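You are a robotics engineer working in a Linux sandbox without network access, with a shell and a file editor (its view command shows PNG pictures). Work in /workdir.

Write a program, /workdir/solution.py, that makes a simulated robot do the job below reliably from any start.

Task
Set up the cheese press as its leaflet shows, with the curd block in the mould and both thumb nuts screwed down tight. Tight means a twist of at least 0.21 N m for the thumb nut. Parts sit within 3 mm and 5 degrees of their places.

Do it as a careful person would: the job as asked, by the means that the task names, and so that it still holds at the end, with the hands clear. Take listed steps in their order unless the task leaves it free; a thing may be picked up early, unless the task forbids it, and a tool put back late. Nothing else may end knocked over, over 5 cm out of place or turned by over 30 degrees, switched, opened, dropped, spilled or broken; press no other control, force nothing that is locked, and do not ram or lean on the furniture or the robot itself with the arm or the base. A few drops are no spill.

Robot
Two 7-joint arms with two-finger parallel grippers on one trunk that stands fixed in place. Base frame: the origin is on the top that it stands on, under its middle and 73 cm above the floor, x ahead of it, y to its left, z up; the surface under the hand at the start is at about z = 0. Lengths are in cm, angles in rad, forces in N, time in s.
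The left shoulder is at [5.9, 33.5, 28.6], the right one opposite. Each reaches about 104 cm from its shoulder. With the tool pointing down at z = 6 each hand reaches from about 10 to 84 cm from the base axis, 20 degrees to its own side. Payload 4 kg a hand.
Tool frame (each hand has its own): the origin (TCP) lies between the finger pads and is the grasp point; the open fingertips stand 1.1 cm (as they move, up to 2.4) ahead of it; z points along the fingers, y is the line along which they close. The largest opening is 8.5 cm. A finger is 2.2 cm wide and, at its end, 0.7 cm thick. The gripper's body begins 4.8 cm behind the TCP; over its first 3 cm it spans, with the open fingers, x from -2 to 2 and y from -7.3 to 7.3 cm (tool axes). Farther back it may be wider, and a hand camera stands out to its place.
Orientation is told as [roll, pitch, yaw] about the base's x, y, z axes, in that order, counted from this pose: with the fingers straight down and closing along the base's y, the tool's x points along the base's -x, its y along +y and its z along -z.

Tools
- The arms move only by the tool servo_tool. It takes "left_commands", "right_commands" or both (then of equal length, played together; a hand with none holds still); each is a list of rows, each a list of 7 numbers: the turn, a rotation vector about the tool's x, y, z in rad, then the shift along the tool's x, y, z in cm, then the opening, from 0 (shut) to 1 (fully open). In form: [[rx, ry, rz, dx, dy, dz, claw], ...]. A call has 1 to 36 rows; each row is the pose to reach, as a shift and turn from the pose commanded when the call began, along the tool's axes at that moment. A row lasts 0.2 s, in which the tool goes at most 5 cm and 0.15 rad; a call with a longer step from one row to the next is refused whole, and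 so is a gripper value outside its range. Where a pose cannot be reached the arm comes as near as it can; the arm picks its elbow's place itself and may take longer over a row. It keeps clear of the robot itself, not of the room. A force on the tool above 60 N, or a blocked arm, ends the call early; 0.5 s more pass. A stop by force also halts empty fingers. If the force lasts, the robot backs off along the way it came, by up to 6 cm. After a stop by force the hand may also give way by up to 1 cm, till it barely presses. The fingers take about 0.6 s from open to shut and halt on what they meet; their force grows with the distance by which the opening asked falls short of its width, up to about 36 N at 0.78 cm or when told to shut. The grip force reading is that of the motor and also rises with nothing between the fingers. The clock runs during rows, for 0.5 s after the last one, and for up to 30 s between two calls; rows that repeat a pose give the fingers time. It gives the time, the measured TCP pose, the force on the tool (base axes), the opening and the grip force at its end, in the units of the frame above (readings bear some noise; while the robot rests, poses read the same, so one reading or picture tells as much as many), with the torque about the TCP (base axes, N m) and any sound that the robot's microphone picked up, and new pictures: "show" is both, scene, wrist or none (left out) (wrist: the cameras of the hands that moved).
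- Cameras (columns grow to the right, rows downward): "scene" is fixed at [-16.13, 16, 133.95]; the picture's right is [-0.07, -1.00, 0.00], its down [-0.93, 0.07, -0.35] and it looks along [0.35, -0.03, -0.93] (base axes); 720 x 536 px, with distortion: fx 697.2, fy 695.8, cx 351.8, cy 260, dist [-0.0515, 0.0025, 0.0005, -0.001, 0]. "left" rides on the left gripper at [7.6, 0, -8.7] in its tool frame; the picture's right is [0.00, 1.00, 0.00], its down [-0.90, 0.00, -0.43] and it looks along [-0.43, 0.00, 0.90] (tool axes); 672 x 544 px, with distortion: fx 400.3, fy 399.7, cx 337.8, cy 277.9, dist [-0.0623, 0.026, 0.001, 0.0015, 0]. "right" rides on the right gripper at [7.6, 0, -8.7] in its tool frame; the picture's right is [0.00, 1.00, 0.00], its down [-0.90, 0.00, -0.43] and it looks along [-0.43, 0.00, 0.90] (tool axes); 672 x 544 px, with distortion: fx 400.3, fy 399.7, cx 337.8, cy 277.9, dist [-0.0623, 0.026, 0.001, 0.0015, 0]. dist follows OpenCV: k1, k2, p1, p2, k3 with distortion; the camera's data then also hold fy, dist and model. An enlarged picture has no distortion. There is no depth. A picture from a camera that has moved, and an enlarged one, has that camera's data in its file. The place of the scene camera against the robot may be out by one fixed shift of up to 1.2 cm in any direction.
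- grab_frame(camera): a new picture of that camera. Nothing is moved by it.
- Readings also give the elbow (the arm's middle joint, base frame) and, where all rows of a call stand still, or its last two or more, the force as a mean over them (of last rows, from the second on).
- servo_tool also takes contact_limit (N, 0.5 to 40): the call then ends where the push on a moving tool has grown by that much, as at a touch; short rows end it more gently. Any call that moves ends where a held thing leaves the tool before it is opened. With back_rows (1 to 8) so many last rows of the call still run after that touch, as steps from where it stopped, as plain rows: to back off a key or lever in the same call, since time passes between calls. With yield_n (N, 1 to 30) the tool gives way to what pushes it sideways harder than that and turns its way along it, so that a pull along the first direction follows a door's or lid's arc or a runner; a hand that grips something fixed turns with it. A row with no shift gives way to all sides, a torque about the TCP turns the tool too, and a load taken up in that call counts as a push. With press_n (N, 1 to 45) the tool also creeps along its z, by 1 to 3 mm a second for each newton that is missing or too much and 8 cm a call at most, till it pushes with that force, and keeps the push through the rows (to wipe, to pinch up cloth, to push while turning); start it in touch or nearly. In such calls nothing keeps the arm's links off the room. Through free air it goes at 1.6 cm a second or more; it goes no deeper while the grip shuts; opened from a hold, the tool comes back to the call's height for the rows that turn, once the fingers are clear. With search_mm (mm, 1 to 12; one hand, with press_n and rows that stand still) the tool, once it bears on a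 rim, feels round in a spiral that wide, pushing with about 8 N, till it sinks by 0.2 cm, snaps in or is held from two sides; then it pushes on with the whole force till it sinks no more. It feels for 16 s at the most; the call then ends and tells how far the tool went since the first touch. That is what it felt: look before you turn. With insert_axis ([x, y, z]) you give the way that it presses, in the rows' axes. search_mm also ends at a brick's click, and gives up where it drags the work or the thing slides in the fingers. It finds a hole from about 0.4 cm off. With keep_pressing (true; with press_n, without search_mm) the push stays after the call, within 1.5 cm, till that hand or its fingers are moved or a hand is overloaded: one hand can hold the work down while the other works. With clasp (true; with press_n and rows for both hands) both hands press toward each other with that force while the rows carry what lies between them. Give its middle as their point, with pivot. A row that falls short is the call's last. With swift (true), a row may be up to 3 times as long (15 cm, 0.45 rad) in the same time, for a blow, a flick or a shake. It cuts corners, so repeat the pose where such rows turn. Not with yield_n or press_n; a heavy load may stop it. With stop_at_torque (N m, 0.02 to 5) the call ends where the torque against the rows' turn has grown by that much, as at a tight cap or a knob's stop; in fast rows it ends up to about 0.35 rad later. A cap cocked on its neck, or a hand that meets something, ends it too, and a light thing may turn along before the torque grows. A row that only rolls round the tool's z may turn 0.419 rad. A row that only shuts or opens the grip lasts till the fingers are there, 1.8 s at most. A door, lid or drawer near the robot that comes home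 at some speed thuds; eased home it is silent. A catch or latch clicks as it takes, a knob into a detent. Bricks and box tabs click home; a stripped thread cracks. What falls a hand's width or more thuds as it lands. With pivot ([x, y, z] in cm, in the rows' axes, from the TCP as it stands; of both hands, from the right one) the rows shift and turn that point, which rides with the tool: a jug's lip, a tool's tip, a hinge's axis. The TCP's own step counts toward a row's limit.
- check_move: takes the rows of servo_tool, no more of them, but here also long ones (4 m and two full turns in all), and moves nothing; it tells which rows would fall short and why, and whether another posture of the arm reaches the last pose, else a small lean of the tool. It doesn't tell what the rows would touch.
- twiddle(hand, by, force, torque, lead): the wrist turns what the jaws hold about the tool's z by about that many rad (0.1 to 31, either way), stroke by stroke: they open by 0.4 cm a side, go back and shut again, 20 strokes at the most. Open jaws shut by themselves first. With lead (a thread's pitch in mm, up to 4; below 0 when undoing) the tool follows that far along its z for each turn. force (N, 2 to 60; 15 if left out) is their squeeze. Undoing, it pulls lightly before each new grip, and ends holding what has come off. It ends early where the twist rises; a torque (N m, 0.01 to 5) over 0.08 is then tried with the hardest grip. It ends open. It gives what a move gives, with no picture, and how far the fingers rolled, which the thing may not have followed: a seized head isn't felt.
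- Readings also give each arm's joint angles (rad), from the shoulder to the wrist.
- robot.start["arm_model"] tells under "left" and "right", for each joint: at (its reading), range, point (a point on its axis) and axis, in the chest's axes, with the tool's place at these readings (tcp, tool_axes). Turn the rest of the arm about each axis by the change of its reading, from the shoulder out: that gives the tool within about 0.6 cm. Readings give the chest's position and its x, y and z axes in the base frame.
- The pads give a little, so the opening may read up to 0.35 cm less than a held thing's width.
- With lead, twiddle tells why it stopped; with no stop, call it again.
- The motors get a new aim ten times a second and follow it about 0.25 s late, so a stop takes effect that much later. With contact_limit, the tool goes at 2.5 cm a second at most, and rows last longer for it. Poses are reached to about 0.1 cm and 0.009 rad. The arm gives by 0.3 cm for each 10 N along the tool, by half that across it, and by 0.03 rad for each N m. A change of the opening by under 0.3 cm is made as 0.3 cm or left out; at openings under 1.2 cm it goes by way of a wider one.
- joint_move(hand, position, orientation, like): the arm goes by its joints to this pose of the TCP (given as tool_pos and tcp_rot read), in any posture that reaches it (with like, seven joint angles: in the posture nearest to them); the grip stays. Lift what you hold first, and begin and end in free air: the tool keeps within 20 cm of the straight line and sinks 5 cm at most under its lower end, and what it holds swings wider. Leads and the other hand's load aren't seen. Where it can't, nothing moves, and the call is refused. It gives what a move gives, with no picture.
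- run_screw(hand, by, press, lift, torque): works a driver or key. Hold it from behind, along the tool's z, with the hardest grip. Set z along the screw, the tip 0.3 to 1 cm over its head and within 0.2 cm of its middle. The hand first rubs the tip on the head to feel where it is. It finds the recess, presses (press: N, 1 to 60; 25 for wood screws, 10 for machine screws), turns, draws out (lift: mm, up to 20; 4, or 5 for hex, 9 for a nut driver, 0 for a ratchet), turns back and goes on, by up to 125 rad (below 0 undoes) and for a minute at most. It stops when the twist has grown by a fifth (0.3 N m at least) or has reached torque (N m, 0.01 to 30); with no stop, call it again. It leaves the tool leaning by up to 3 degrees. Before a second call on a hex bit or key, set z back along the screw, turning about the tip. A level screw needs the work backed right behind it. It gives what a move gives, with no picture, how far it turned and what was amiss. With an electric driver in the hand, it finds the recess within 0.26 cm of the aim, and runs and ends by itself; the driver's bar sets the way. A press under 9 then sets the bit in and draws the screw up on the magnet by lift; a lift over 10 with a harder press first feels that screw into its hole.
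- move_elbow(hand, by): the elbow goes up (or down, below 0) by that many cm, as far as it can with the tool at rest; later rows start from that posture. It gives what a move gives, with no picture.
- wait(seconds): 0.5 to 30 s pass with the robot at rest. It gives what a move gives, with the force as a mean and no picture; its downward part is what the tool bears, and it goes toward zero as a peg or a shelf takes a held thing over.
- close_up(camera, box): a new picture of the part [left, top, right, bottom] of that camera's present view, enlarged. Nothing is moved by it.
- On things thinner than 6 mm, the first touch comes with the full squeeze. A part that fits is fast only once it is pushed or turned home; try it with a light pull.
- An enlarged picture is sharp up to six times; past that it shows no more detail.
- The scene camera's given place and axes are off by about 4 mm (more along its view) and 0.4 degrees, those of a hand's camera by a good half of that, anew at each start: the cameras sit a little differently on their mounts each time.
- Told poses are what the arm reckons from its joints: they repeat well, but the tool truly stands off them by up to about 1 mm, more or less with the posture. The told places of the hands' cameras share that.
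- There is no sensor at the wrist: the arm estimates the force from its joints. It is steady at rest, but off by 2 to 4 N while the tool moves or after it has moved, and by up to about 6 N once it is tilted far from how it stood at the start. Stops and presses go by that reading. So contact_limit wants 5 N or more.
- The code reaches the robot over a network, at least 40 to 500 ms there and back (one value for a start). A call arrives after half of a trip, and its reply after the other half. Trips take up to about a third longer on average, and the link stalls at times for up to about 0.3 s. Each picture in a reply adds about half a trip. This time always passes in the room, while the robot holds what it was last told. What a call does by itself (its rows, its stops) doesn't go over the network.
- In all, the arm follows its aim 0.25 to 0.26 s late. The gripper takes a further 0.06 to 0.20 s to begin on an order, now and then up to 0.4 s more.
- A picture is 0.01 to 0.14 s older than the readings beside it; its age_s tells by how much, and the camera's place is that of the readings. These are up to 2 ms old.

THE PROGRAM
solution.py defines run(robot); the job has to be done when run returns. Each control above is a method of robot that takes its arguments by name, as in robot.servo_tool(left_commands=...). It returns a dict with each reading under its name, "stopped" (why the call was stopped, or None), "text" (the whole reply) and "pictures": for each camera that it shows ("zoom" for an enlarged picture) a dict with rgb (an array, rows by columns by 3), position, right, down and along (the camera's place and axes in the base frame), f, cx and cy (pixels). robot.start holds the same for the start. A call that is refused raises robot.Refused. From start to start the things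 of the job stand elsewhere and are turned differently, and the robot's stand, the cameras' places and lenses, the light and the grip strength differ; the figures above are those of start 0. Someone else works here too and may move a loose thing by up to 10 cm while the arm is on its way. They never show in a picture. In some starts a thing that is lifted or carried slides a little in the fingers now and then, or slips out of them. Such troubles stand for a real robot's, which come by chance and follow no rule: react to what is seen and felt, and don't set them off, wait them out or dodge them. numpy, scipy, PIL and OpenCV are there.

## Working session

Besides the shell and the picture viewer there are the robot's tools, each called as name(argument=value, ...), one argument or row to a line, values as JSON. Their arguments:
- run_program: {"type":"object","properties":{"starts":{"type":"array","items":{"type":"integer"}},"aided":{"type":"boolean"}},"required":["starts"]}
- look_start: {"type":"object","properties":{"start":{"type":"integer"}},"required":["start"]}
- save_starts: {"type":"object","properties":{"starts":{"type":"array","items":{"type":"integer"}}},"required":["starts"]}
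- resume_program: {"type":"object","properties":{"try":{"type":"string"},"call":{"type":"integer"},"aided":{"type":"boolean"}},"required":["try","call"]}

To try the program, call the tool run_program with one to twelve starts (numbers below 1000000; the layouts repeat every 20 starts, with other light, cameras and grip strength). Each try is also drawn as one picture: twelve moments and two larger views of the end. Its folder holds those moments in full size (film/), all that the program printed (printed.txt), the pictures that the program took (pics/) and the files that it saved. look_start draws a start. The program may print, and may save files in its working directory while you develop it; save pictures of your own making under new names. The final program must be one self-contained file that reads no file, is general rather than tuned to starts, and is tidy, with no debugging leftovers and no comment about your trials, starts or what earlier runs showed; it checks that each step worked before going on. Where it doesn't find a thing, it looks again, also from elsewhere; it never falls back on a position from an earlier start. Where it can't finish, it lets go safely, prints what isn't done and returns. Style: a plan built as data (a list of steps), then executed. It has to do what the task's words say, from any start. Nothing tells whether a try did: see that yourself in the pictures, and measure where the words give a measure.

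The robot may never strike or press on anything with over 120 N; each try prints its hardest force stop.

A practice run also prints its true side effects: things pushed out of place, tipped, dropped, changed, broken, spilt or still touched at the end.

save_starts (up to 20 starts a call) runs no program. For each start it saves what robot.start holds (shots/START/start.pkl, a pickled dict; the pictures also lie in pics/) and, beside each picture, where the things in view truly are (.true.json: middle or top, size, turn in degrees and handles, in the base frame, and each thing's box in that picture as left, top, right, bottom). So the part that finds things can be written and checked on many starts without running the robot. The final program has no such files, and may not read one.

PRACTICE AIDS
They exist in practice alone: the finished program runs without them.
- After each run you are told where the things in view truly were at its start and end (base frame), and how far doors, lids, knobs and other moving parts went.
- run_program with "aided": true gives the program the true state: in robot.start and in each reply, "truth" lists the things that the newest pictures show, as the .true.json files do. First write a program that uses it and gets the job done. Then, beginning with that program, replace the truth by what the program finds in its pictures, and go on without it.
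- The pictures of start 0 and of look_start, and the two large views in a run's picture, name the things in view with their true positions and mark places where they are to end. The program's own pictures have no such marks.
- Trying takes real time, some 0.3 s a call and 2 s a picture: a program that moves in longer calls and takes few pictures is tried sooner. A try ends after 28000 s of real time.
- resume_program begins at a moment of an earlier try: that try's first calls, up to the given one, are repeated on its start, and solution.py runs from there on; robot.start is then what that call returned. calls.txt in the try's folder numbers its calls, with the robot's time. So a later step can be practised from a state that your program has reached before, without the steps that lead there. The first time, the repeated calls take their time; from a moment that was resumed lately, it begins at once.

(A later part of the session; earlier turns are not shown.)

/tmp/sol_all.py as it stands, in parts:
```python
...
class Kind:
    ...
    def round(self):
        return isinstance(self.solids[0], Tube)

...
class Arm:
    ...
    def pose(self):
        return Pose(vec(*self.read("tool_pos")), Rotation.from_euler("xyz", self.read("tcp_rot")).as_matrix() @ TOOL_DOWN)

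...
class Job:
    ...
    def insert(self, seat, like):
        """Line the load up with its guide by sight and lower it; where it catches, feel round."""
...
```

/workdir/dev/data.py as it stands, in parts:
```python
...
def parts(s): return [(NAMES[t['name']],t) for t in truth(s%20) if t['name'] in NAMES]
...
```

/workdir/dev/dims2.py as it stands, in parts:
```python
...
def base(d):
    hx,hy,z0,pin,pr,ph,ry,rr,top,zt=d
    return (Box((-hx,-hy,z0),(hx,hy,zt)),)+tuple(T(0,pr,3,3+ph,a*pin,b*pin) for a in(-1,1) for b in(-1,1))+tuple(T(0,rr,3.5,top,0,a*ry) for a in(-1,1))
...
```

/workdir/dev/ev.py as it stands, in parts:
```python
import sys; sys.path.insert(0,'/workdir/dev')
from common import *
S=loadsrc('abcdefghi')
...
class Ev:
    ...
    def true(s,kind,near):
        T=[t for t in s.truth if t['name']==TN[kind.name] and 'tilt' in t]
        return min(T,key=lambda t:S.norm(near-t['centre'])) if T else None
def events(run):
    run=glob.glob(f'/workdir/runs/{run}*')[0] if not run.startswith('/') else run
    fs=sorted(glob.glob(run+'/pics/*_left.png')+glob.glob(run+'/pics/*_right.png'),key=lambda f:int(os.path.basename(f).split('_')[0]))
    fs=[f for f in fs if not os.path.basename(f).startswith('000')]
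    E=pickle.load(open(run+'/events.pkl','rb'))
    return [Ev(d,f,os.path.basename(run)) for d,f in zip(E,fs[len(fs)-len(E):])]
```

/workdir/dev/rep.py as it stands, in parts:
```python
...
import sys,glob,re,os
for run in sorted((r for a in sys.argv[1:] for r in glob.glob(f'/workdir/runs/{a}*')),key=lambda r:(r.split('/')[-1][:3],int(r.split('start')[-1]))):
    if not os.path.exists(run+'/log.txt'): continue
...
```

run_program(
  starts=[11,3,5,16,18,15],
  aided=true,
)

```text
start 11: the program ran to its end; ended at 1523 s after 467 calls; force stops 0; side effects: none; picture: runs/026_start11/film.png
truly, at the start (base frame, cm): whey dish middle [34.6, 32.8, 1.9], turned -94.0 degrees; draining stand middle [21.5, 34.4, 2.2], turned -171.0 degrees; cheese mould middle [40.5, -1.5, 3.8], turned -90.0 degrees; curd block middle [49.6, -14.8, 2.7], turned -64.0 degrees; mould lid middle [45.7, 9.0, 2.4], turned -88.0 degrees; pressing block middle [41.5, -11.9, 3.0], turned -44.0 degrees; cross bar middle [20.5, 14.0, 3.0], turned -90.0 degrees; spacer collar middle [10.0, 2.6, 0.6], turned 160.0 degrees; spacer collar middle [25.4, -7.3, 1.6], turned 86.0 degrees; thumb nut middle [16.1, -6.4, 1.8], turned 50.0 degrees; thumb nut middle [12.9, -21.3, 0.8], turned 15.0 degrees; cheese press base middle [35.5, 14.0, 10.3], turned -90.0 degrees; cheese press leaflet middle [59.5, 14.0, 13.3], turned -90.0 degrees; lid middle [61.5, -28.0, 16.7], turned -90.0 degrees; blue work board middle [32.0, 14.0, 1.1], turned -90.0 degrees; glass storage jar middle [61.5, -28.0, 8.2], turned -90.0 degrees
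truly, at the end (base frame, cm): whey dish middle [35.6, 14.1, 4.8], turned -109.0 degrees; draining stand middle [35.6, 14.0, 5.5], turned 160.0 degrees; cheese mould middle [35.6, 13.9, 7.6], turned -90.0 degrees; mould lid middle [35.6, 13.8, 10.2], turned -178.0 degrees; pressing block middle [35.6, 13.8, 12.4], turned -14.0 degrees; cross bar middle [35.5, 14.0, 15.2], turned -90.0 degrees; spacer collar middle [35.4, 21.2, 16.6], turned -21.0 degrees; spacer collar middle [35.4, 6.8, 16.7], turned 121.0 degrees; thumb nut middle [35.5, 6.8, 18.0], turned 95.0 degrees; thumb nut middle [35.5, 21.2, 17.9], turned 163.0 degrees; teal t-shirt middle [33.8, -31.1, 3.2], its own corners (two of the hem, then the upper outer ends) [[25.9, -31.5, 0.1], [33.1, -30.7, 0.1], [38.7, -40.9, 0.1], [28.3, -23.4, 0.1]], the middle of its top edge [42.2, -33.3, 0.5], 20% lying open; red napkin middle [31.5, 64.8, 1.7], its own corners [[29.4, 75.2, 0.1], [22.2, 63.5, 0.5], [30.6, 50.4, 2.6], [41.7, 70.4, 0.1]], 35% lying open; lid middle [61.5, 56.0, 16.7], turned -90.0 degrees; lid middle [61.5, -43.0, 16.7], turned -90.0 degrees; lid middle [61.5, -28.0, 16.7], turned -90.0 degrees; lid middle [61.5, 71.0, 16.7], turned -90.0 degrees
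cross bar over the rods: the cross bar is not in its place
thumb nut onto a rod: the right hand was stopped: stopped in row 7 (right hand): the held thing left the tool; the commanded pose is now the measured one
The cheese press is set up and both thumb nuts are tight.

start 3: the program ran to its end; ended at 1706 s after 556 calls; force stops 0; side effects: none; picture: runs/026_start3/film.png
truly, at the start (base frame, cm): whey dish middle [44.5, 34.0, 1.9], turned -90.0 degrees; draining stand middle [27.5, 34.8, 2.2], turned -7.0 degrees; cheese mould middle [48.9, -2.6, 3.8], turned -27.0 degrees; curd block middle [36.1, -14.0, 3.0], turned 166.0 degrees; mould lid middle [37.4, -4.7, 2.4], turned 8.0 degrees; pressing block middle [53.2, -14.9, 3.0], turned -166.0 degrees; cross bar middle [25.5, 14.0, 3.0], turned -90.0 degrees; spacer collar middle [14.2, 5.8, 0.6], turned -81.0 degrees; spacer collar middle [13.1, -6.6, 0.6], turned -115.0 degrees; thumb nut middle [25.0, -7.4, 1.8], turned 94.0 degrees; thumb nut middle [17.3, -20.1, 0.8], turned -107.0 degrees; lid middle [66.5, -28.0, 16.7], turned -90.0 degrees; cheese press base middle [40.5, 14.0, 10.3], turned -90.0 degrees; teal t-shirt middle [38.8, -31.0, 3.2], its own corners (two of the hem, then the upper outer ends) [[30.9, -31.5, 0.1], [38.1, -30.7, 0.1], [43.7, -40.9, 0.1], [33.3, -23.4, 0.1]], the middle of its top edge [47.2, -33.3, 0.5], 20% lying open; blue work board middle [37.0, 14.0, 1.1], turned -90.0 degrees; cheese press leaflet middle [64.5, 14.0, 13.3], turned -90.0 degrees
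truly, at the end (base frame, cm): whey dish middle [40.7, 13.9, 4.8], turned -173.0 degrees; draining stand middle [40.8, 13.9, 5.5], turned 53.0 degrees; cheese mould middle [40.9, 13.8, 7.6], turned -43.0 degrees; mould lid middle [41.0, 13.8, 10.2], turned 8.0 degrees; pressing block middle [41.1, 13.8, 12.4], turned 101.0 degrees; cross bar middle [40.4, 14.0, 15.2], turned -90.0 degrees; spacer collar middle [40.5, 6.8, 16.7], turned -98.0 degrees; spacer collar middle [40.4, 21.2, 16.6], turned -50.0 degrees; thumb nut middle [40.5, 6.8, 18.0], turned 140.0 degrees; thumb nut middle [40.5, 21.2, 17.9], turned 49.0 degrees; teal t-shirt middle [38.8, -31.0, 3.2], its own corners (two of the hem, then the upper outer ends) [[30.9, -31.5, 0.1], [38.1, -30.7, 0.1], [43.7, -40.9, 0.1], [33.3, -23.4, 0.1]], the middle of its top edge [47.2, -33.3, 0.5], 20% lying open; red napkin middle [36.5, 64.8, 1.7], its own corners [[34.4, 75.2, 0.1], [27.1, 63.6, 0.5], [35.6, 50.4, 2.6], [46.7, 70.4, 0.1]], 35% lying open; lid middle [66.5, 56.0, 16.7], turned -90.0 degrees; lid middle [66.5, 71.0, 16.7], turned -90.0 degrees
whey dish between the pins of the base: the left hand was stopped: stopped in row 4 (left hand): the held thing left the tool; the commanded pose is now the measured one
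pressing block over the lid's knob: the right hand was stopped: stopped in row 13 (right hand): the held thing left the tool; the commanded pose is now the measured one
pressing block over the lid's knob: the pressing block is not between the fingers
thumb nut onto a rod: the right hand was stopped: stopped in row 9 (right hand): the held thing left the tool; the commanded pose is now the measured one
thumb nut onto a rod: the left hand was stopped: stopped in row 6 (left hand): the held thing left the tool; the commanded pose is now the measured one
The cheese press is set up and both thumb nuts are tight.

start 5: the program ran to its end; ended at 820 s after 297 calls; force stops 0; side effects: none; picture: runs/026_start5/film.png
truly, at the start (base frame, cm): whey dish middle [39.5, 29.0, 1.9], turned -90.0 degrees; draining stand middle [21.9, 31.0, 2.2], turned -90.0 degrees; cheese mould middle [40.5, -6.5, 3.8], turned -90.0 degrees; curd block middle [36.2, -17.6, 3.0], turned 123.0 degrees; mould lid middle [31.5, -6.5, 2.4], turned -90.0 degrees; pressing block middle [52.6, -15.6, 1.9], turned 95.0 degrees; cross bar middle [20.5, 9.0, 3.0], turned -90.0 degrees; spacer collar middle [22.6, -6.1, 1.6], turned 162.0 degrees; spacer collar middle [24.5, -11.5, 1.6], turned -90.0 degrees; thumb nut middle [11.8, -11.3, 0.8], turned 7.0 degrees; thumb nut middle [14.2, -21.1, 0.9], turned -6.0 degrees; cheese press leaflet middle [59.5, 9.0, 13.3], turned -90.0 degrees; lid middle [61.5, -33.0, 16.7], turned -90.0 degrees; cheese press base middle [35.5, 9.0, 10.3], turned -90.0 degrees; lid middle [61.5, 51.0, 16.7], turned -90.0 degrees; blue work board middle [32.0, 9.0, 1.1], turned -90.0 degrees
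truly, at the end (base frame, cm): whey dish middle [35.5, 9.1, 4.9], turned -91.0 degrees; draining stand middle [35.6, 9.1, 5.6], turned -106.0 degrees; cheese mould middle [35.5, 9.0, 7.7], turned -90.0 degrees; mould lid middle [35.6, 9.1, 10.3], turned -60.0 degrees; pressing block middle [52.6, -15.6, 1.9], turned 95.0 degrees; cross bar middle [20.5, 9.0, 3.0], turned -90.0 degrees; spacer collar middle [22.6, -6.1, 1.6], turned 162.0 degrees; spacer collar middle [24.5, -11.5, 1.6], turned -90.0 degrees; thumb nut middle [11.8, -11.3, 0.8], turned 7.0 degrees; thumb nut middle [14.2, -21.1, 0.9], turned -6.0 degrees; teal t-shirt middle [33.8, -36.0, 3.2], its own corners (two of the hem, then the upper outer ends) [[25.9, -36.5, 0.1], [33.1, -35.7, 0.1], [38.7, -45.9, 0.1], [28.3, -28.4, 0.1]], the middle of its top edge [42.2, -38.3, 0.5], 20% lying open; lid middle [61.5, -33.0, 16.7], turned -90.0 degrees; lid middle [61.5, 51.0, 16.7], turned -90.0 degrees; lid middle [61.5, 66.0, 16.7], turned -90.0 degrees; glass storage jar middle [61.5, -33.0, 8.2], turned -90.0 degrees; glass storage jar middle [61.5, 51.0, 8.2], turned -90.0 degrees
pressing block over the lid's knob: no hand can take the pressing block where it lies
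pressing block over the lid's knob: no hand can take the pressing block where it lies
pressing block over the lid's knob: no hand can take the pressing block where it lies
pressing block over the lid's knob: no hand can take the pressing block where it lies
pressing block over the lid's knob: no hand can take the pressing block where it lies
pressing block over the lid's knob: no hand can take the pressing block where it lies
pressing block over the lid's knob: no hand can take the pressing block where it lies
pressing block over the lid's knob: no hand can take the pressing block where it lies
Stopped, as 8 tries failed. Not done: pressing block over the lid's knob; cross bar over the rods; collar onto a rod; collar onto a rod; thumb nut onto a rod; thumb nut onto a rod; run a thumb nut down; run a thumb nut down; tighten both thumb nuts; take the hands clear.

start 16: the program ran to its end; ended at 1430 s after 442 calls; force stops 0; side effects: none; picture: runs/026_start16/film.png
truly, at the start (base frame, cm): whey dish middle [44.5, 44.0, 1.9], turned -90.0 degrees; draining stand middle [31.3, 47.2, 2.2], turned 172.0 degrees; cheese mould middle [45.5, 8.5, 3.8], turned -90.0 degrees; curd block middle [48.7, -1.5, 3.0], turned -18.0 degrees; mould lid middle [36.5, 8.5, 2.4], turned -90.0 degrees; pressing block middle [38.4, -4.7, 3.0], turned 43.0 degrees; cross bar middle [25.5, 24.0, 3.0], turned -90.0 degrees; spacer collar middle [30.7, 29.8, 1.6], turned 14.0 degrees; spacer collar middle [17.7, 2.8, 0.6], turned -26.0 degrees; thumb nut middle [30.1, 3.1, 1.8], turned -138.0 degrees; thumb nut middle [23.6, -9.9, 1.2], turned -46.0 degrees; teal t-shirt middle [38.8, -21.0, 3.2], its own corners (two of the hem, then the upper outer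 ends) [[30.9, -21.5, 0.1], [38.1, -20.7, 0.1], [43.7, -30.9, 0.1], [33.3, -13.4, 0.1]], the middle of its top edge [47.2, -23.3, 0.5], 20% lying open; lid middle [66.5, 66.0, 16.7], turned -90.0 degrees; lid middle [66.5, -18.0, 16.7], turned -90.0 degrees; cheese press base middle [40.5, 24.0, 10.3], turned -90.0 degrees; blue work board middle [37.0, 24.0, 1.1], turned -90.0 degrees
truly, at the end (base frame, cm): whey dish middle [40.6, 24.0, 4.8], turned -134.0 degrees; draining stand middle [40.4, 23.9, 5.5], turned 111.0 degrees; cheese mould middle [40.3, 23.8, 7.6], turned -104.0 degrees; mould lid middle [40.3, 23.7, 10.2], turned 38.0 degrees; pressing block middle [40.3, 23.8, 12.4], turned 56.0 degrees; cross bar middle [40.4, 24.0, 15.2], turned -90.0 degrees; spacer collar middle [40.4, 31.2, 16.6], turned -15.0 degrees; thumb nut middle [40.5, 31.2, 17.9], turned 46.0 degrees; teal t-shirt middle [38.8, -21.0, 3.2], its own corners (two of the hem, then the upper outer ends) [[30.9, -21.5, 0.1], [38.1, -20.7, 0.1], [43.7, -30.9, 0.1], [33.3, -13.4, 0.1]], the middle of its top edge [47.2, -23.3, 0.5], 20% lying open; red napkin middle [36.5, 74.8, 1.7], its own corners [[34.4, 85.2, 0.1], [27.1, 73.6, 0.5], [35.6, 60.4, 2.6], [46.7, 80.4, 0.1]], 35% lying open; lid middle [66.5, 66.0, 16.7], turned -90.0 degrees
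lid onto the curd: the lid is not between the fingers
pressing block over the lid's knob: the left hand was stopped: stopped in row 8 (left hand): the held thing left the tool; the commanded pose is now the measured one
The cheese press is set up and both thumb nuts are tight.

start 18: the program ran to its end; ended at 1194 s after 392 calls; force stops 0; side effects: none; picture: runs/026_start18/film.png
truly, at the start (base frame, cm): whey dish middle [47.3, 38.8, 1.9], turned 78.0 degrees; draining stand middle [30.5, 46.8, 2.2], turned -5.0 degrees; cheese mould middle [47.9, 3.8, 3.8], turned -69.0 degrees; curd block middle [53.0, -13.5, 3.0], turned -4.0 degrees; mould lid middle [37.1, 0.4, 2.4], turned -54.0 degrees; pressing block middle [46.2, -11.0, 3.0], turned -105.0 degrees; cross bar middle [25.5, 19.0, 3.0], turned -90.0 degrees; spacer collar middle [26.1, 6.1, 1.6], turned 35.0 degrees; spacer collar middle [29.5, -1.5, 1.6], turned -90.0 degrees; thumb nut middle [24.2, -1.0, 1.8], turned -90.0 degrees; thumb nut middle [19.3, -16.9, 0.8], turned 121.0 degrees; lid middle [66.5, 61.0, 16.7], turned -90.0 degrees; lid middle [66.5, -23.0, 16.7], turned -90.0 degrees; glass storage jar middle [66.5, 61.0, 8.2], turned -90.0 degrees; teal t-shirt middle [38.8, -26.1, 3.2], its own corners (two of the hem, then the upper outer ends) [[30.9, -26.5, 0.1], [38.1, -25.7, 0.1], [43.7, -35.9, 0.1], [33.3, -18.4, 0.1]], the middle of its top edge [47.2, -28.3, 0.5], 20% lying open; glass storage jar middle [66.5, -23.0, 8.2], turned -90.0 degrees
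truly, at the end (base frame, cm): whey dish middle [40.5, 18.9, 4.8], turned 2.0 degrees; draining stand middle [40.5, 18.8, 5.5], turned -65.0 degrees; cheese mould middle [40.3, 18.7, 7.6], turned -70.0 degrees; mould lid middle [40.2, 18.7, 10.2], turned -55.0 degrees; pressing block middle [40.2, 18.7, 12.4], turned -77.0 degrees; cross bar middle [40.4, 19.1, 15.2], turned -90.0 degrees; spacer collar middle [40.5, 11.8, 16.7], turned 94.0 degrees; spacer collar middle [40.4, 26.2, 16.6], turned -60.0 degrees; thumb nut middle [40.5, 11.8, 18.0], turned -58.0 degrees; thumb nut middle [40.5, 26.2, 17.9], turned -157.0 degrees; teal t-shirt middle [38.8, -26.1, 3.2], its own corners (two of the hem, then the upper outer ends) [[30.9, -26.5, 0.1], [38.1, -25.7, 0.1], [43.7, -35.9, 0.1], [33.3, -18.4, 0.1]], the middle of its top edge [47.2, -28.3, 0.5], 20% lying open; red napkin middle [36.5, 69.8, 1.7], its own corners [[34.4, 80.2, 0.1], [27.2, 68.5, 0.5], [35.6, 55.4, 2.6], [46.7, 75.4, 0.1]], 35% lying open; lid middle [66.5, -38.0, 16.7], turned -90.0 degrees; lid middle [66.5, 61.0, 16.7], turned -90.0 degrees; lid middle [66.5, -23.0, 16.7], turned -90.0 degrees
The cheese press is set up and both thumb nuts are tight.

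start 15: the program ran to its end; ended at 1330 s after 434 calls; force stops 0; side effects: none; picture: runs/026_start15/film.png
truly, at the start (base frame, cm): whey dish middle [44.5, 34.0, 1.9], turned -90.0 degrees; draining stand middle [30.3, 37.9, 2.2], turned -50.0 degrees; cheese mould middle [48.2, -6.2, 3.8], turned -104.0 degrees; curd block middle [55.1, -15.8, 2.6], turned 13.0 degrees; mould lid middle [36.5, -1.5, 2.4], turned -90.0 degrees; pressing block middle [47.1, -16.1, 3.0], turned 137.0 degrees; cross bar middle [25.5, 14.0, 3.0], turned -90.0 degrees; spacer collar middle [26.6, -1.0, 1.6], turned -15.0 degrees; spacer collar middle [13.8, -6.1, 0.6], turned -20.0 degrees; thumb nut middle [24.2, -6.0, 1.8], turned -90.0 degrees; thumb nut middle [19.0, -17.3, 0.8], turned 64.0 degrees; cheese press leaflet middle [64.6, 15.5, 13.3], turned -90.0 degrees; cheese press base middle [40.5, 14.0, 10.3], turned -90.0 degrees; blue work board middle [37.0, 14.0, 1.1], turned -90.0 degrees; teal t-shirt middle [38.8, -31.0, 3.2], its own corners (two of the hem, then the upper outer ends) [[30.9, -31.5, 0.1], [38.1, -30.7, 0.1], [43.7, -40.9, 0.1], [33.3, -23.4, 0.1]], the middle of its top edge [47.2, -33.3, 0.5], 20% lying open; lid middle [66.5, 56.0, 16.7], turned -90.0 degrees
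truly, at the end (base frame, cm): whey dish middle [40.6, 14.0, 4.8], turned -91.0 degrees; draining stand middle [40.7, 14.2, 5.5], turned -126.0 degrees; cheese mould middle [40.7, 14.3, 7.6], turned -103.0 degrees; mould lid middle [40.8, 14.2, 10.2], turned -59.0 degrees; pressing block middle [40.9, 14.2, 12.4], turned 104.0 degrees; cross bar middle [40.5, 14.0, 15.2], turned -90.0 degrees; spacer collar middle [40.4, 6.8, 16.7], turned -8.0 degrees; spacer collar middle [40.4, 21.3, 16.6], turned 43.0 degrees; thumb nut middle [40.5, 6.8, 18.0], turned -34.0 degrees; thumb nut middle [40.5, 21.2, 17.9], turned 127.0 degrees; teal t-shirt middle [38.8, -31.0, 3.2], its own corners (two of the hem, then the upper outer ends) [[30.9, -31.5, 0.1], [38.1, -30.7, 0.1], [43.7, -40.9, 0.1], [33.3, -23.4, 0.1]], the middle of its top edge [47.2, -33.3, 0.5], 20% lying open; red napkin middle [36.5, 64.8, 1.7], its own corners [[34.4, 75.2, 0.1], [27.1, 63.6, 0.5], [35.6, 50.4, 2.6], [46.7, 70.4, 0.1]], 35% lying open; lid middle [66.5, -43.0, 16.7], turned -90.0 degrees; lid middle [66.5, -28.0, 16.7], turned -90.0 degrees
thumb nut onto a rod: the left hand was stopped: stopped in row 5 (left hand): the held thing left the tool; the commanded pose is now the measured one
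The cheese press is set up and both thumb nuts are tight.
```

```bash
cd /workdir; python dev/rep.py 026 | cut -c1-420; cat /tmp/tip.txt | cut -c1-130 | grep -v "^[A-Z]* [^']*'[rl][0-9.]* [0-9>]* tilt0 HOME'\]"; cat > dev/t_stack.py <<'E'
import sys; sys.path.insert(0,'/workdir/dev')
from ev import *
K=(S.DISH,S.STAND,S.MOULD,S.LID,S.BLOCK)
f=lambda v:'(%+.0f,%+.0f)'%tuple(np.round(v[:2]*100)+0)
for run in sorted(r for a in sys.argv[1:] for r in glob.glob(f'/workdir/runs/{a}*')):
    E=events(run); t=[e.true(S.BASE,e.tool.pos) for e in E if e.true(S.BASE,e.tool.pos)][0]; c=np.array(t['centre']); print(os.path.basename(run))
    for p,e in zip(E,E[1:]):
        if e.by=='confirm' and p.load and p.load.kind in K+(S.BAR,):
            k=p.load.kind; tt=p.true(k,c); q=e.parts[p.parts.index(p.load)]
            print(f"  {e.call} {k.name[:6]} {e.side[0]} base{f(e.scene.base.pose.pos-c)} inhand-err{f(p.load.middle-tt['centre']) if tt else None} aimed{f(q.middle-c)} true:",' '.join(f(np.array(e.true(x,c)['centre'])-c) if e.true(x,c) else '-' for x in K[:(K.index(k)+1 if k in K else 5)]))
E
python dev/t_stack.py 026_start3 026_start15 026_start18 026_start16
```

```text
026_start3 554 t1700 | 197:relay-pressing 221:replan-pressing 229:!pressing:take pressing block is not between fingers 304:blocked-collar(3.09) | tw 13.0 8.7 6.3 3.0T 0.0T
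026_start5 295 t812 | 130:!lid:choose no hand can take pressing block where it lies  151:!lid:choose no hand can take pressing block where it lies  175:!lid:choose no hand can take pressing block where it lies  198:!lid:choose no hand can take pressing block where it lies  222:!lid:choose no hand can take pressing block where it lies  246:!lid:choose no hand can take pressing block where it lies  270:!lid:choose no h
026_start11 465 t1517 | 67:REACH 169:!cross:confirm cross bar is not in its place  296:relay-thumb | tw 6.3 6.3 0.9T 4.4T 0.0T
026_start15 432 t1323 | 206:blocked-collar(3.11) 228:!thumb:take left hand was stopped:  5 (left hand): held thing left tool; comm 272:blocked-thumb(1.38) 280:blocked-thumb(1.36) 288:blocked-thumb(1.45) 316:blocked-thumb(1.39) 324:blocked-thumb(1.43) | tw 13.0 8.7 6.3 2.8T 0.0T
026_start16 440 t1422 | 122:!lid:take lid is not between fingers 193:relay-pressing 199:replan-pressing | tw 13.0 8.7 6.3 3.0T 0.2T
026_start18 389 t1184 | 217:blocked-thumb(1.34) 224:blocked-thumb(1.37) 232:blocked-thumb(1.37) 240:blocked-thumb(1.45) 266:blocked-thumb(1.34) | tw 13.0 8.7 6.3 3.3T 0.0T
NUT [19. 25.] [-0.9 -0.5  0. ] ['r4.2 0>0 tilt90', 'r3.4 36>54 tilt0 HOME'] 10s
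NUT [18. 27.] [0. 1. 0.] ['FAIL'] 4s
NUT [19. 20.] [-0. -0. -1.] ['FAIL'] 8s
BLOCK [52. 34.] [1. 0. 0.] ['l1.6 0>0 tilt90', 'r3.8 36>54 tilt0 HOME'] 19s
BLOCK [46. 23.] [-0. -0. -1.] ['l3.3 55>35 tilt90', 'l4.3 36>54 tilt0 HOME'] 17s
LID [ 29. -12.] [0.5 0.9 0. ] ['FAIL'] 1s
LID [36. 23.] [1. 0. 0.] ['FAIL'] 1s
LID [32. 20.] [-0. -0. -1.] ['FAIL'] 0s
CURD [42. 31.] [-0.9  0.5  0. ] ['r3.6 38>54 tilt0', 'l1.6 0>0 tilt0 HOME'] 25s
CURD [ 51. -19.] [0.9 0.5 0. ] ['r1.6 15>15 tilt90', 'l8.2 56>36 tilt0 HOME'] 61s
MOULD [19. 20.] [-0.9  0.5  0. ] ['l2.0 45>54 tilt0', 'r0.7 0>0 tilt0 HOME'] 19s
MOULD [32. 30.] [1. 0. 0.] ['l3.5 45>54 tilt0', 'l0.6 0>0 tilt0 HOME'] 15s
MOULD [42. 32.] [ 0.9 -0.5  0. ] ['r3.2 38>54 tilt0', 'l0.6 0>0 tilt0 HOME'] 13s
STAND [47. 28.] [1. 0. 0.] ['FAIL'] 0s
STAND [21. 34.] [-0. -0. -1.] ['FAIL'] 0s
DISH [35. 21.] [1. 0. 0.] ['FAIL'] 1s
DISH [35. 23.] [-1.  0.  0.] ['FAIL'] 1s
DISH [43. 27.] [-0. -0. -1.] ['FAIL'] 0s
026_start15
  54 whey d l base(+22,+12) inhand-err(-3,+0) aimed(+19,+8) true: (+20,+0)
  72 draini l base(+20,+13) inhand-err(+8,-15) aimed(+37,+9) true: (+20,+10) (+20,+20)
  90 mould l base(+22,+16) inhand-err(+8,-1) aimed(+37,+30) true: (+20,+10) (+20,+20) (+30,+30)
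  132 lid r base(+15,+6) inhand-err(-3,+3) aimed(+36,+38) true: (+20,+10) (+20,+20) (+30,+30) (+30,+30)
  150 pressi r base(+17,+5) inhand-err(+3,+7) aimed(+45,+23) true: (+20,+10) (+20,+20) (+30,+30) (+40,+20) (+40,+20)
  169 cross  r base(+14,+11) inhand-err(-2,+10) aimed(+7,+10) true: (+20,+10) (+20,+20) (+30,+30) (+40,+20) (+40,+20)
026_start16
  54 whey d l base(+9,-16) inhand-err(-1,-7) aimed(+8,-9) true: (+10,+0)
  74 draini l base(+8,-15) inhand-err(+7,-11) aimed(+14,-20) true: (+10,+0) (+0,-10)
  94 mould l base(+9,-14) inhand-err(+18,-10) aimed(+2,-23) true: (+10,+0) (-10,-20) (-10,-20)
  164 lid l base(+6,-7) inhand-err(+2,+3) aimed(-10,-25) true: (+10,+0) (-10,-20) (-10,-20) (-10,-30)
  220 pressi l base(+8,-14) inhand-err(+15,-2) aimed(-5,-36) true: (+10,+0) (-10,-20) (-10,-20) (-10,-30) (-20,-30)
  241 cross  l base(+2,-12) inhand-err(+6,-18) aimed(+2,-15) true: (+10,+0) (-10,-20) (-10,-20) (-10,-30) (-20,-30)
026_start18
  54 whey d l base(-4,-11) inhand-err(-1,+2) aimed(-3,-8) true: (+0,-10)
  72 draini l base(-3,-15) inhand-err(+4,+3) aimed(-1,-19) true: (+0,-10) (+0,-20)
  90 mould l base(-3,-11) inhand-err(+2,-1) aimed(-8,-24) true: (+0,-10) (+0,-20) (-10,-20)
  126 lid l base(-4,-10) inhand-err(-7,+8) aimed(-25,-22) true: (+0,-10) (+0,-20) (-10,-20) (-20,-30)
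  144 pressi l base(-5,-10) inhand-err(-3,-4) aimed(-28,-31) true: (+0,-10) (+0,-20) (-20,-30) (-20,-30) (-30,-30)
  163 cross  l base(-6,-8) inhand-err(+7,-6) aimed(-5,-7) true: (+0,-10) (+0,-20) (-20,-30) (-20,-30) (-30,-30)
026_start3
  88 whey d l base(+13,-11) inhand-err(-6,-7) aimed(+11,-16) true: (+20,-10)
  105 draini l base(+10,-8) inhand-err(+7,+15) aimed(+22,-9) true: (+20,-10) (+20,-20)
  123 mould l base(+12,-8) inhand-err(+12,+0) aimed(+22,-18) true: (+20,-10) (+20,-20) (+10,-10)
  162 lid r base(+5,-17) inhand-err(-11,-21) aimed(+24,-43) true: (+20,-10) (+20,-20) (+20,-20) (+30,-20)
  269 pressi r base(+7,-7) inhand-err(-3,-4) aimed(+62,-27) true: (+20,-10) (+30,-10) (+40,-20) (+50,-20) (+60,-20)
  288 cross  r base(+4,-19) inhand-err(+9,-12) aimed(-4,-13) true: (+20,-10) (+30,-10) (+40,-20) (+50,-20) (+60,-20)
```

```bash
cd /workdir && wc -l src/*.py && cat src/a_head.py src/b_shapes.py src/c_view.py
```

```text
  103 src/a_head.py
  114 src/b_shapes.py
  174 src/c_view.py
   65 src/d_parts.py
  138 src/e_find.py
  178 src/f_arm.py
  136 src/g_plan.py
  195 src/h_scene.py
  388 src/i_job.py
   41 src/j_run.py
 1532 total
"""Set up the cheese press: stack its parts in the leaflet's order and tighten both thumb nuts.

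Lengths are in cm, angles in rad. The parts are found by fitting their shapes to the pictures of
the hand cameras. PLAN, at the end of the file, lists the steps; run() works through it.
"""
import re
from dataclasses import dataclass, field, replace
from functools import lru_cache
from itertools import islice, product

import cv2
import numpy as np
from scipy.spatial.transform import Rotation

UP = np.array([0.0, 0.0, 1.0])
TOOL_DOWN = np.diag([-1.0, 1.0, -1.0])


class Trouble(Exception):
    """A step did not work out."""


# ------------------------------------------------------------------------------------- geometry

def vec(*values):
    return np.array(values, float)


def norm(v):
    return np.linalg.norm(v, axis=-1)


def unit(v):
    return v / np.maximum(norm(v), 1e-9)[..., None]


def wrap(angle):
    return (angle + np.pi) % (2 * np.pi) - np.pi


def turn(rotvec):
    return Rotation.from_rotvec(rotvec).as_matrix()


def turn_between(a, b):
    """The shortest turn that takes direction a to direction b, as a rotation vector."""
    axis = np.cross(a, b)
    if norm(axis) < 1e-6 and a @ b < 0:
        axis = np.cross(a, vec(0.6, 0.8, 0))
    return unit(axis) * np.arccos(np.clip(a @ b, -1, 1))


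@dataclass(frozen=True)
class Pose:
    pos: np.ndarray
    rot: np.ndarray = field(default_factory=lambda: np.eye(3))

    def __matmul__(self, other):
        return Pose(self.out(other.pos), self.rot @ other.rot)

    def inverse(self):
        return Pose(-self.pos @ self.rot, self.rot.T)

    def out(self, points):
        return points @ self.rot.T + self.pos

    def into(self, points):
        return (points - self.pos) @ self.rot

    def shifted(self, by):
        return Pose(self.pos + by, self.rot)

    def at_height(self, z):
        return Pose(vec(*self.pos[:2], z), self.rot)

    def nudged(self, step):
        return Pose(self.pos + step[:3], turn(step[3:]) @ self.rot)

    def backed(self, by):
        return self.shifted(-by * self.axis)

    def angle_to(self, other):
        return np.arccos(np.clip((np.trace(self.rot.T @ other.rot) - 1) / 2, -1, 1))

    def near(self, other, shift, angle):
        return norm(self.pos - other.pos) < shift and self.angle_to(other) < angle

    @property
    def axis(self):
        return self.rot[:, 2]

    @property
    def tilt(self):
        return np.arccos(np.clip(self.rot[2, 2], -1, 1))

    @property
    def yaw(self):
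        return np.arctan2(self.rot[1, 0], self.rot[0, 0])


def level(pos, yaw=0.0):
    return Pose(np.array(pos, float), turn(UP * yaw))


# --------------------------------------------------------------------------------------- shapes

@dataclass(frozen=True)
class Tube:
    """A hollow or full cylinder that stands along z."""
    inner: float
    outer: float
    low: float
    high: float
    x: float = 0.0
    y: float = 0.0

    def distance(self, points):
        radius = np.hypot(points[..., 0] - self.x, points[..., 1] - self.y)
        across = np.maximum(radius - self.outer, self.inner - radius if self.inner else -np.inf)
        along = np.maximum(points[..., 2] - self.high, self.low - points[..., 2])
        return np.hypot(np.maximum(across, 0), np.maximum(along, 0)) + np.minimum(np.maximum(across, along), 0)

    def hides(self, points, eye, margin):
        ray = eye - points
        rise = np.where(np.abs(ray[:, 2]) < 1e-9, 1e-9, ray[:, 2])
        ends = (vec(self.low - margin, self.high + margin)[:, None] - points[:, 2]) / rise
        first, last = np.maximum(ends.min(0), 0), np.minimum(ends.max(0), 1)
        start, flat = points[:, :2] - (self.x, self.y), ray[:, :2]
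        nearest = np.clip(-(start * flat).sum(1) / np.maximum((flat ** 2).sum(1), 1e-9), first, last)
        radii = [norm(start + flat * t[:, None]) for t in (nearest, first, last)]
        return (first < last) & (radii[0] < self.outer + margin) & (np.maximum(*radii[1:]) > self.inner - margin)

    def outline(self, eye, spacing):
        """Points and tangents of the rims, and of the sides as seen from the eye."""
        for radius in filter(None, (self.inner, self.outer)):
            angles = np.linspace(0, 2 * np.pi, max(12, int(2 * np.pi * radius / spacing)), endpoint=False)
            ring = np.c_[np.cos(angles), np.sin(angles), 0 * angles]
            for z in (self.low, self.high):
                yield ring * radius + (self.x, self.y, z), np.cross(UP, ring)
        sight = eye[:2] - (self.x, self.y)
        if norm(sight) > self.outer:
            heights = np.arange(self.low + spacing, self.high - spacing / 2, spacing)
            for side in (-1, 1):
                angle = np.arctan2(sight[1], sight[0]) + side * np.arccos(self.outer / norm(sight))
                foot = vec(self.x + self.outer * np.cos(angle), self.y + self.outer * np.sin(angle), 0)
                yield foot + heights[:, None] * UP, np.tile(UP, (len(heights), 1))

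    def skin(self, spacing):
        """Points all over the surface."""
        spots = [(r, z) for z in (self.low, self.high) for r in spread(self.inner, self.outer, spacing)]
        spots += [(r, z) for r in filter(None, (self.inner, self.outer)) for z in spread(self.low, self.high, spacing)]
        return np.array([(self.x + r * np.cos(a), self.y + r * np.sin(a), z)
                         for r, z in spots for a in spread(0, 2 * np.pi, spacing / r)])


@dataclass(frozen=True)
class Box:
    low: tuple
    high: tuple

    def distance(self, points):
        gap = np.maximum(points - self.high, self.low - points)
        return norm(np.maximum(gap, 0)) + np.minimum(gap.max(-1), 0)

    def hides(self, points, eye, margin):
        ray = np.where(np.abs(eye - points) < 1e-9, 1e-9, eye - points)
        ends = (np.array([vec(*self.low) - margin, vec(*self.high) + margin])[:, None] - points) / ray
        return np.maximum(ends.min(0).max(1), 0) < np.minimum(ends.max(0).min(1), 1)

    def grid(self, spacing, free):
        ticks = [spread(self.low[k], self.high[k], spacing) if k in free else (self.low[k], self.high[k])
                 for k in range(3)]
        return np.stack(np.meshgrid(*ticks), -1).reshape(-1, 3)

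    def outline(self, eye, spacing):
        for k in range(3):
            points = self.grid(spacing, [k])
            yield points, np.tile(np.eye(3)[k], (len(points), 1))

    def skin(self, spacing):
        return np.vstack([self.grid(spacing, free) for free in ((0, 1), (1, 2), (0, 2), (0,), (1,), (2,), ())])


def spread(low, high, spacing):
    """The middles of equal pieces of a stretch, about so far apart."""
    count = max(1, round((high - low) / spacing))
    return low + (np.arange(count) + 0.5) * (high - low) / count


@dataclass(frozen=True)
class Body:
    """Solids at a pose. Marks are further edges that show on the solids, such as holes."""
    solids: tuple
    pose: Pose
    marks: tuple = ()

    def at(self, pose):
        return replace(self, pose=pose)

    def distance(self, points):
        local = self.pose.into(points)
        return np.min([solid.distance(local) for solid in self.solids], 0)

    def hides(self, points, eye, margin):
        local, eye = self.pose.into(points), self.pose.into(eye)
        return np.any([solid.hides(local, eye, margin) for solid in self.solids], 0)

    def outline(self, eye, spacing):
        pieces = [piece for solid in self.solids + self.marks for piece in solid.outline(self.pose.into(eye), spacing)]
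        points, tangents = (np.vstack(part) for part in zip(*pieces))
        points, tangents = self.pose.out(points), tangents @ self.pose.rot.T
        seen = ~self.hides(points, eye, -0.02)
        return points[seen], tangents[seen]

    def skin(self, spacing):
        return self.pose.out(np.vstack([solid.skin(spacing) for solid in self.solids]))


# --------------------------------------------------------------------------------------- vision

HUE_GAIN = 1.5


@dataclass(eq=False)
class Eye:
    """What has been learnt about a camera: its true seat against the told one, and its colour cast."""
    seat: Pose = level((0, 0, 0))
    cast: tuple = (0, 0, 0)


class View:
    """A picture with its camera, and the bodies that stand in its way."""

    def __init__(self, picture, eye, screens):
        self.image = cv2.GaussianBlur(np.asarray(picture["rgb"], np.float32), (0, 0), 0.8)
        axes = np.array([picture[name] for name in ("right", "down", "along")], float).T
        self.told = Pose(vec(*picture["position"]), Rotation.from_matrix(axes).as_matrix())
        self.focal = vec(picture["f"], picture.get("fy", picture["f"]))
        self.middle = vec(picture["cx"], picture["cy"])
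        self.lens = vec(*picture.get("dist", (0, 0, 0, 0, 0)))
        self.eye, self.screens = eye, screens

    @property
    def camera(self):
        return self.told @ self.eye.seat

    def project(self, points, camera=None):
        local = (camera or self.camera).into(points)
        x, y = np.clip(local[..., :2] / np.maximum(local[..., 2:], 1e-3), -1.5, 1.5).T
        k1, k2, p1, p2, k3 = self.lens
        r2 = x * x + y * y
        gain = 1 + r2 * (k1 + r2 * (k2 + r2 * k3))
        bent = np.array([x * gain + 2 * p1 * x * y + p2 * (r2 + 2 * x * x),
                         y * gain + 2 * p2 * x * y + p1 * (r2 + 2 * y * y)]).T
        return bent * self.focal + self.middle

    def scale(self, point):
        """Pixels per cm at a point."""
        return self.focal[0] / max(self.camera.into(point)[2], 1.0)

    def sees(self, points, others=()):
        pixels = self.project(points)
        seen = np.all((pixels > 4) & (pixels < vec(*self.image.shape[1::-1]) - 5), -1)
        for body in [*self.screens, *others]:
            if seen.any():
                seen[seen] = ~body.hides(points[seen], self.camera.pos, 0.08)
        return seen

    def colours(self, pixels):
        if not pixels.size:
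            return np.zeros((*pixels.shape[:-1], 3))
        maps = np.asarray(pixels, np.float32).reshape(len(pixels), -1, 2)
        return cv2.remap(self.image, maps, None, cv2.INTER_LINEAR,
                         borderMode=cv2.BORDER_REPLICATE).reshape(*pixels.shape[:-1], 3)

    def tints(self, points):
        """The colour at points, as logarithms of red to green, blue to green and brightness."""
        red, green, blue = np.log((self.colours(self.project(points)) + 8) / 128).T
        return np.array([red - green, blue - green, (red + green + blue) / 3]).T - self.eye.cast


@dataclass
class Edges:
    """Points of a body's outline, and where a view shows an edge near each of them."""
    view: View
    points: np.ndarray
    found: np.ndarray
    normals: np.ndarray
    weights: np.ndarray

    def misfit(self, pose, camera=None):
        """In pixels, with the body at that pose."""
        return ((self.view.project(pose.out(self.points), camera) - self.found) * self.normals).sum(1)


def find_edges(view, body, reach, others=()):
    """Search across the body's outline for the likeliest edge within reach (pixels)."""
    spacing = float(np.clip(5 / view.scale(body.pose.pos), 0.1, 0.6))
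    points, tangents = body.outline(view.camera.pos, spacing)
    seen = view.sees(points, others)
    points, tangents = points[seen], tangents[seen]
    if not len(points):
        return Edges(view, points, points[:, :2], points[:, :2], points[:, 0])
    pixels = view.project(points)
    along = unit(view.project(points + 0.01 * tangents) - pixels)
    normals = along[:, ::-1] * (1, -1)
    steps = np.arange(-np.ceil(reach) - 2, np.ceil(reach) + 3)
    line = pixels[:, None] + steps[:, None] * normals[:, None]
    profile = np.mean([view.colours(line + k * along[:, None]) for k in (-1.5, 0, 1.5)], 0)
    change = profile[:, 2:] - profile[:, :-2]
    slope = norm(change + HUE_GAIN * (change - change.mean(2, keepdims=True)))
    before, peak, after = slope[:, :-2], slope[:, 1:-1], slope[:, 2:]
    strength = np.tanh(np.maximum(peak - 1.5, 0) / (0.12 * profile.mean((1, 2))[:, None] + 8))
    merit = strength * (peak >= before) * (peak >= after) * np.exp(-0.7 * (steps[2:-2] / reach) ** 2)
    best = np.arange(len(points)), merit.argmax(1)
    shift = 0.5 * (after - before)[best] / np.maximum((2 * peak - before - after)[best], 1e-6)
    found = pixels + (steps[2:-2][best[1]] + np.clip(shift, -0.5, 0.5))[:, None] * normals
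    return Edges(view, body.pose.into(points), found, normals, strength[best] * (merit[best] > 0))


def robust_step(misfit, weights, width, prior, pull):
    """The change of the unknowns that best removes misfit(change), outliers aside.

    prior is the leeway of each unknown, and pull the change that the prior asks for.
    """
    now = misfit(0 * prior)
    slopes = np.array([(misfit(1e-4 * row) - now) / 1e-4 for row in np.eye(len(prior))]).T
    step = 0 * prior
    for _ in range(5):
        trust = 0.25 * weights / (1 + ((now + slopes @ step) / width) ** 2) ** 2
        step = np.linalg.solve(slopes.T @ (slopes * trust[:, None]) + np.diag(prior ** -2.0),
                               pull / prior ** 2 - slopes.T @ (trust * now))
    return step


@dataclass
class Sighting:
    """A fitted body, the share of its outline that was borne out, and the size of that outline."""
    body: Body = None
    score: float = 0.0
    extent: int = 0

    @property
    def evidence(self):
        return (self.score - 0.25) * self.extent


def fit(body, views, others, leeway, reach, frame=None):
    """Move the body until its outline lies on the edges in the views.

    leeway tells how far it may shift along and turn about the frame's axes, reach how far off it may be at first.
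    """
    frame = frame or Pose(body.pose.pos)
    moved, leeway, carried = np.zeros(6), vec(*leeway), frame.inverse() @ body.pose

    def placed(change):
        return frame @ Pose(change[:3], turn(change[3:])) @ carried

    for share in (1, 0.7, 0.45, 0.3, 0.2, 0.1, 0.1):
        reaches = [max(2.0, share * reach * view.scale(body.pose.pos)) for view in views]
        edges = [find_edges(view, body, px, others) for view, px in zip(views, reaches)]
        if sum(len(e.weights) for e in edges) < 12:
            return Sighting(body)
        weights = np.concatenate([e.weights for e in edges])
        widths = np.concatenate([np.full(len(e.weights), 0.6 * px) for e, px in zip(edges, reaches)])

        def misfit(change):
            pose = placed(moved + change)
            return np.concatenate([e.misfit(pose) for e in edges])

        moved = moved + robust_step(misfit, weights, widths, leeway, -moved)
        body = body.at(placed(moved))
    near = np.concatenate([np.abs(e.misfit(body.pose)) < max(1.0, 0.04 * e.view.scale(body.pose.pos)) for e in edges])
    return Sighting(body, np.mean(near * np.minimum(2 * weights, 1)), len(near))


def calibrate(body, views, eye):
    """Find both a level body and the true seat of a camera, from several of its views. Gives the body."""
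    leeway, moved = vec(2, 2, 0.1, 1e-4, 1e-4, 0.2, 0.25, 0.25, 0.25, 0.005, 0.005, 0.005), np.zeros(12)
    for reach in (0.8, 0.6, 0.4, 0.3, 0.2, 0.1, 0.08, 0.08):
        reaches = [max(2.0, reach * view.scale(body.pose.pos)) for view in views]
        edges = [find_edges(view, body, px) for view, px in zip(views, reaches)]

        def misfit(change):
            return np.concatenate([e.misfit(body.pose.nudged(change[:6]), e.view.told @ eye.seat.nudged(change[6:]))
                                   for e in edges])

        widths = np.concatenate([np.full(len(e.weights), 0.6 * px) for e, px in zip(edges, reaches)])
        step = robust_step(misfit, 0.3 * np.concatenate([e.weights for e in edges]), widths, leeway, -moved)
        moved, body, eye.seat = moved + step, body.at(body.pose.nudged(step[:6])), eye.seat.nudged(step[6:])
    return body
```

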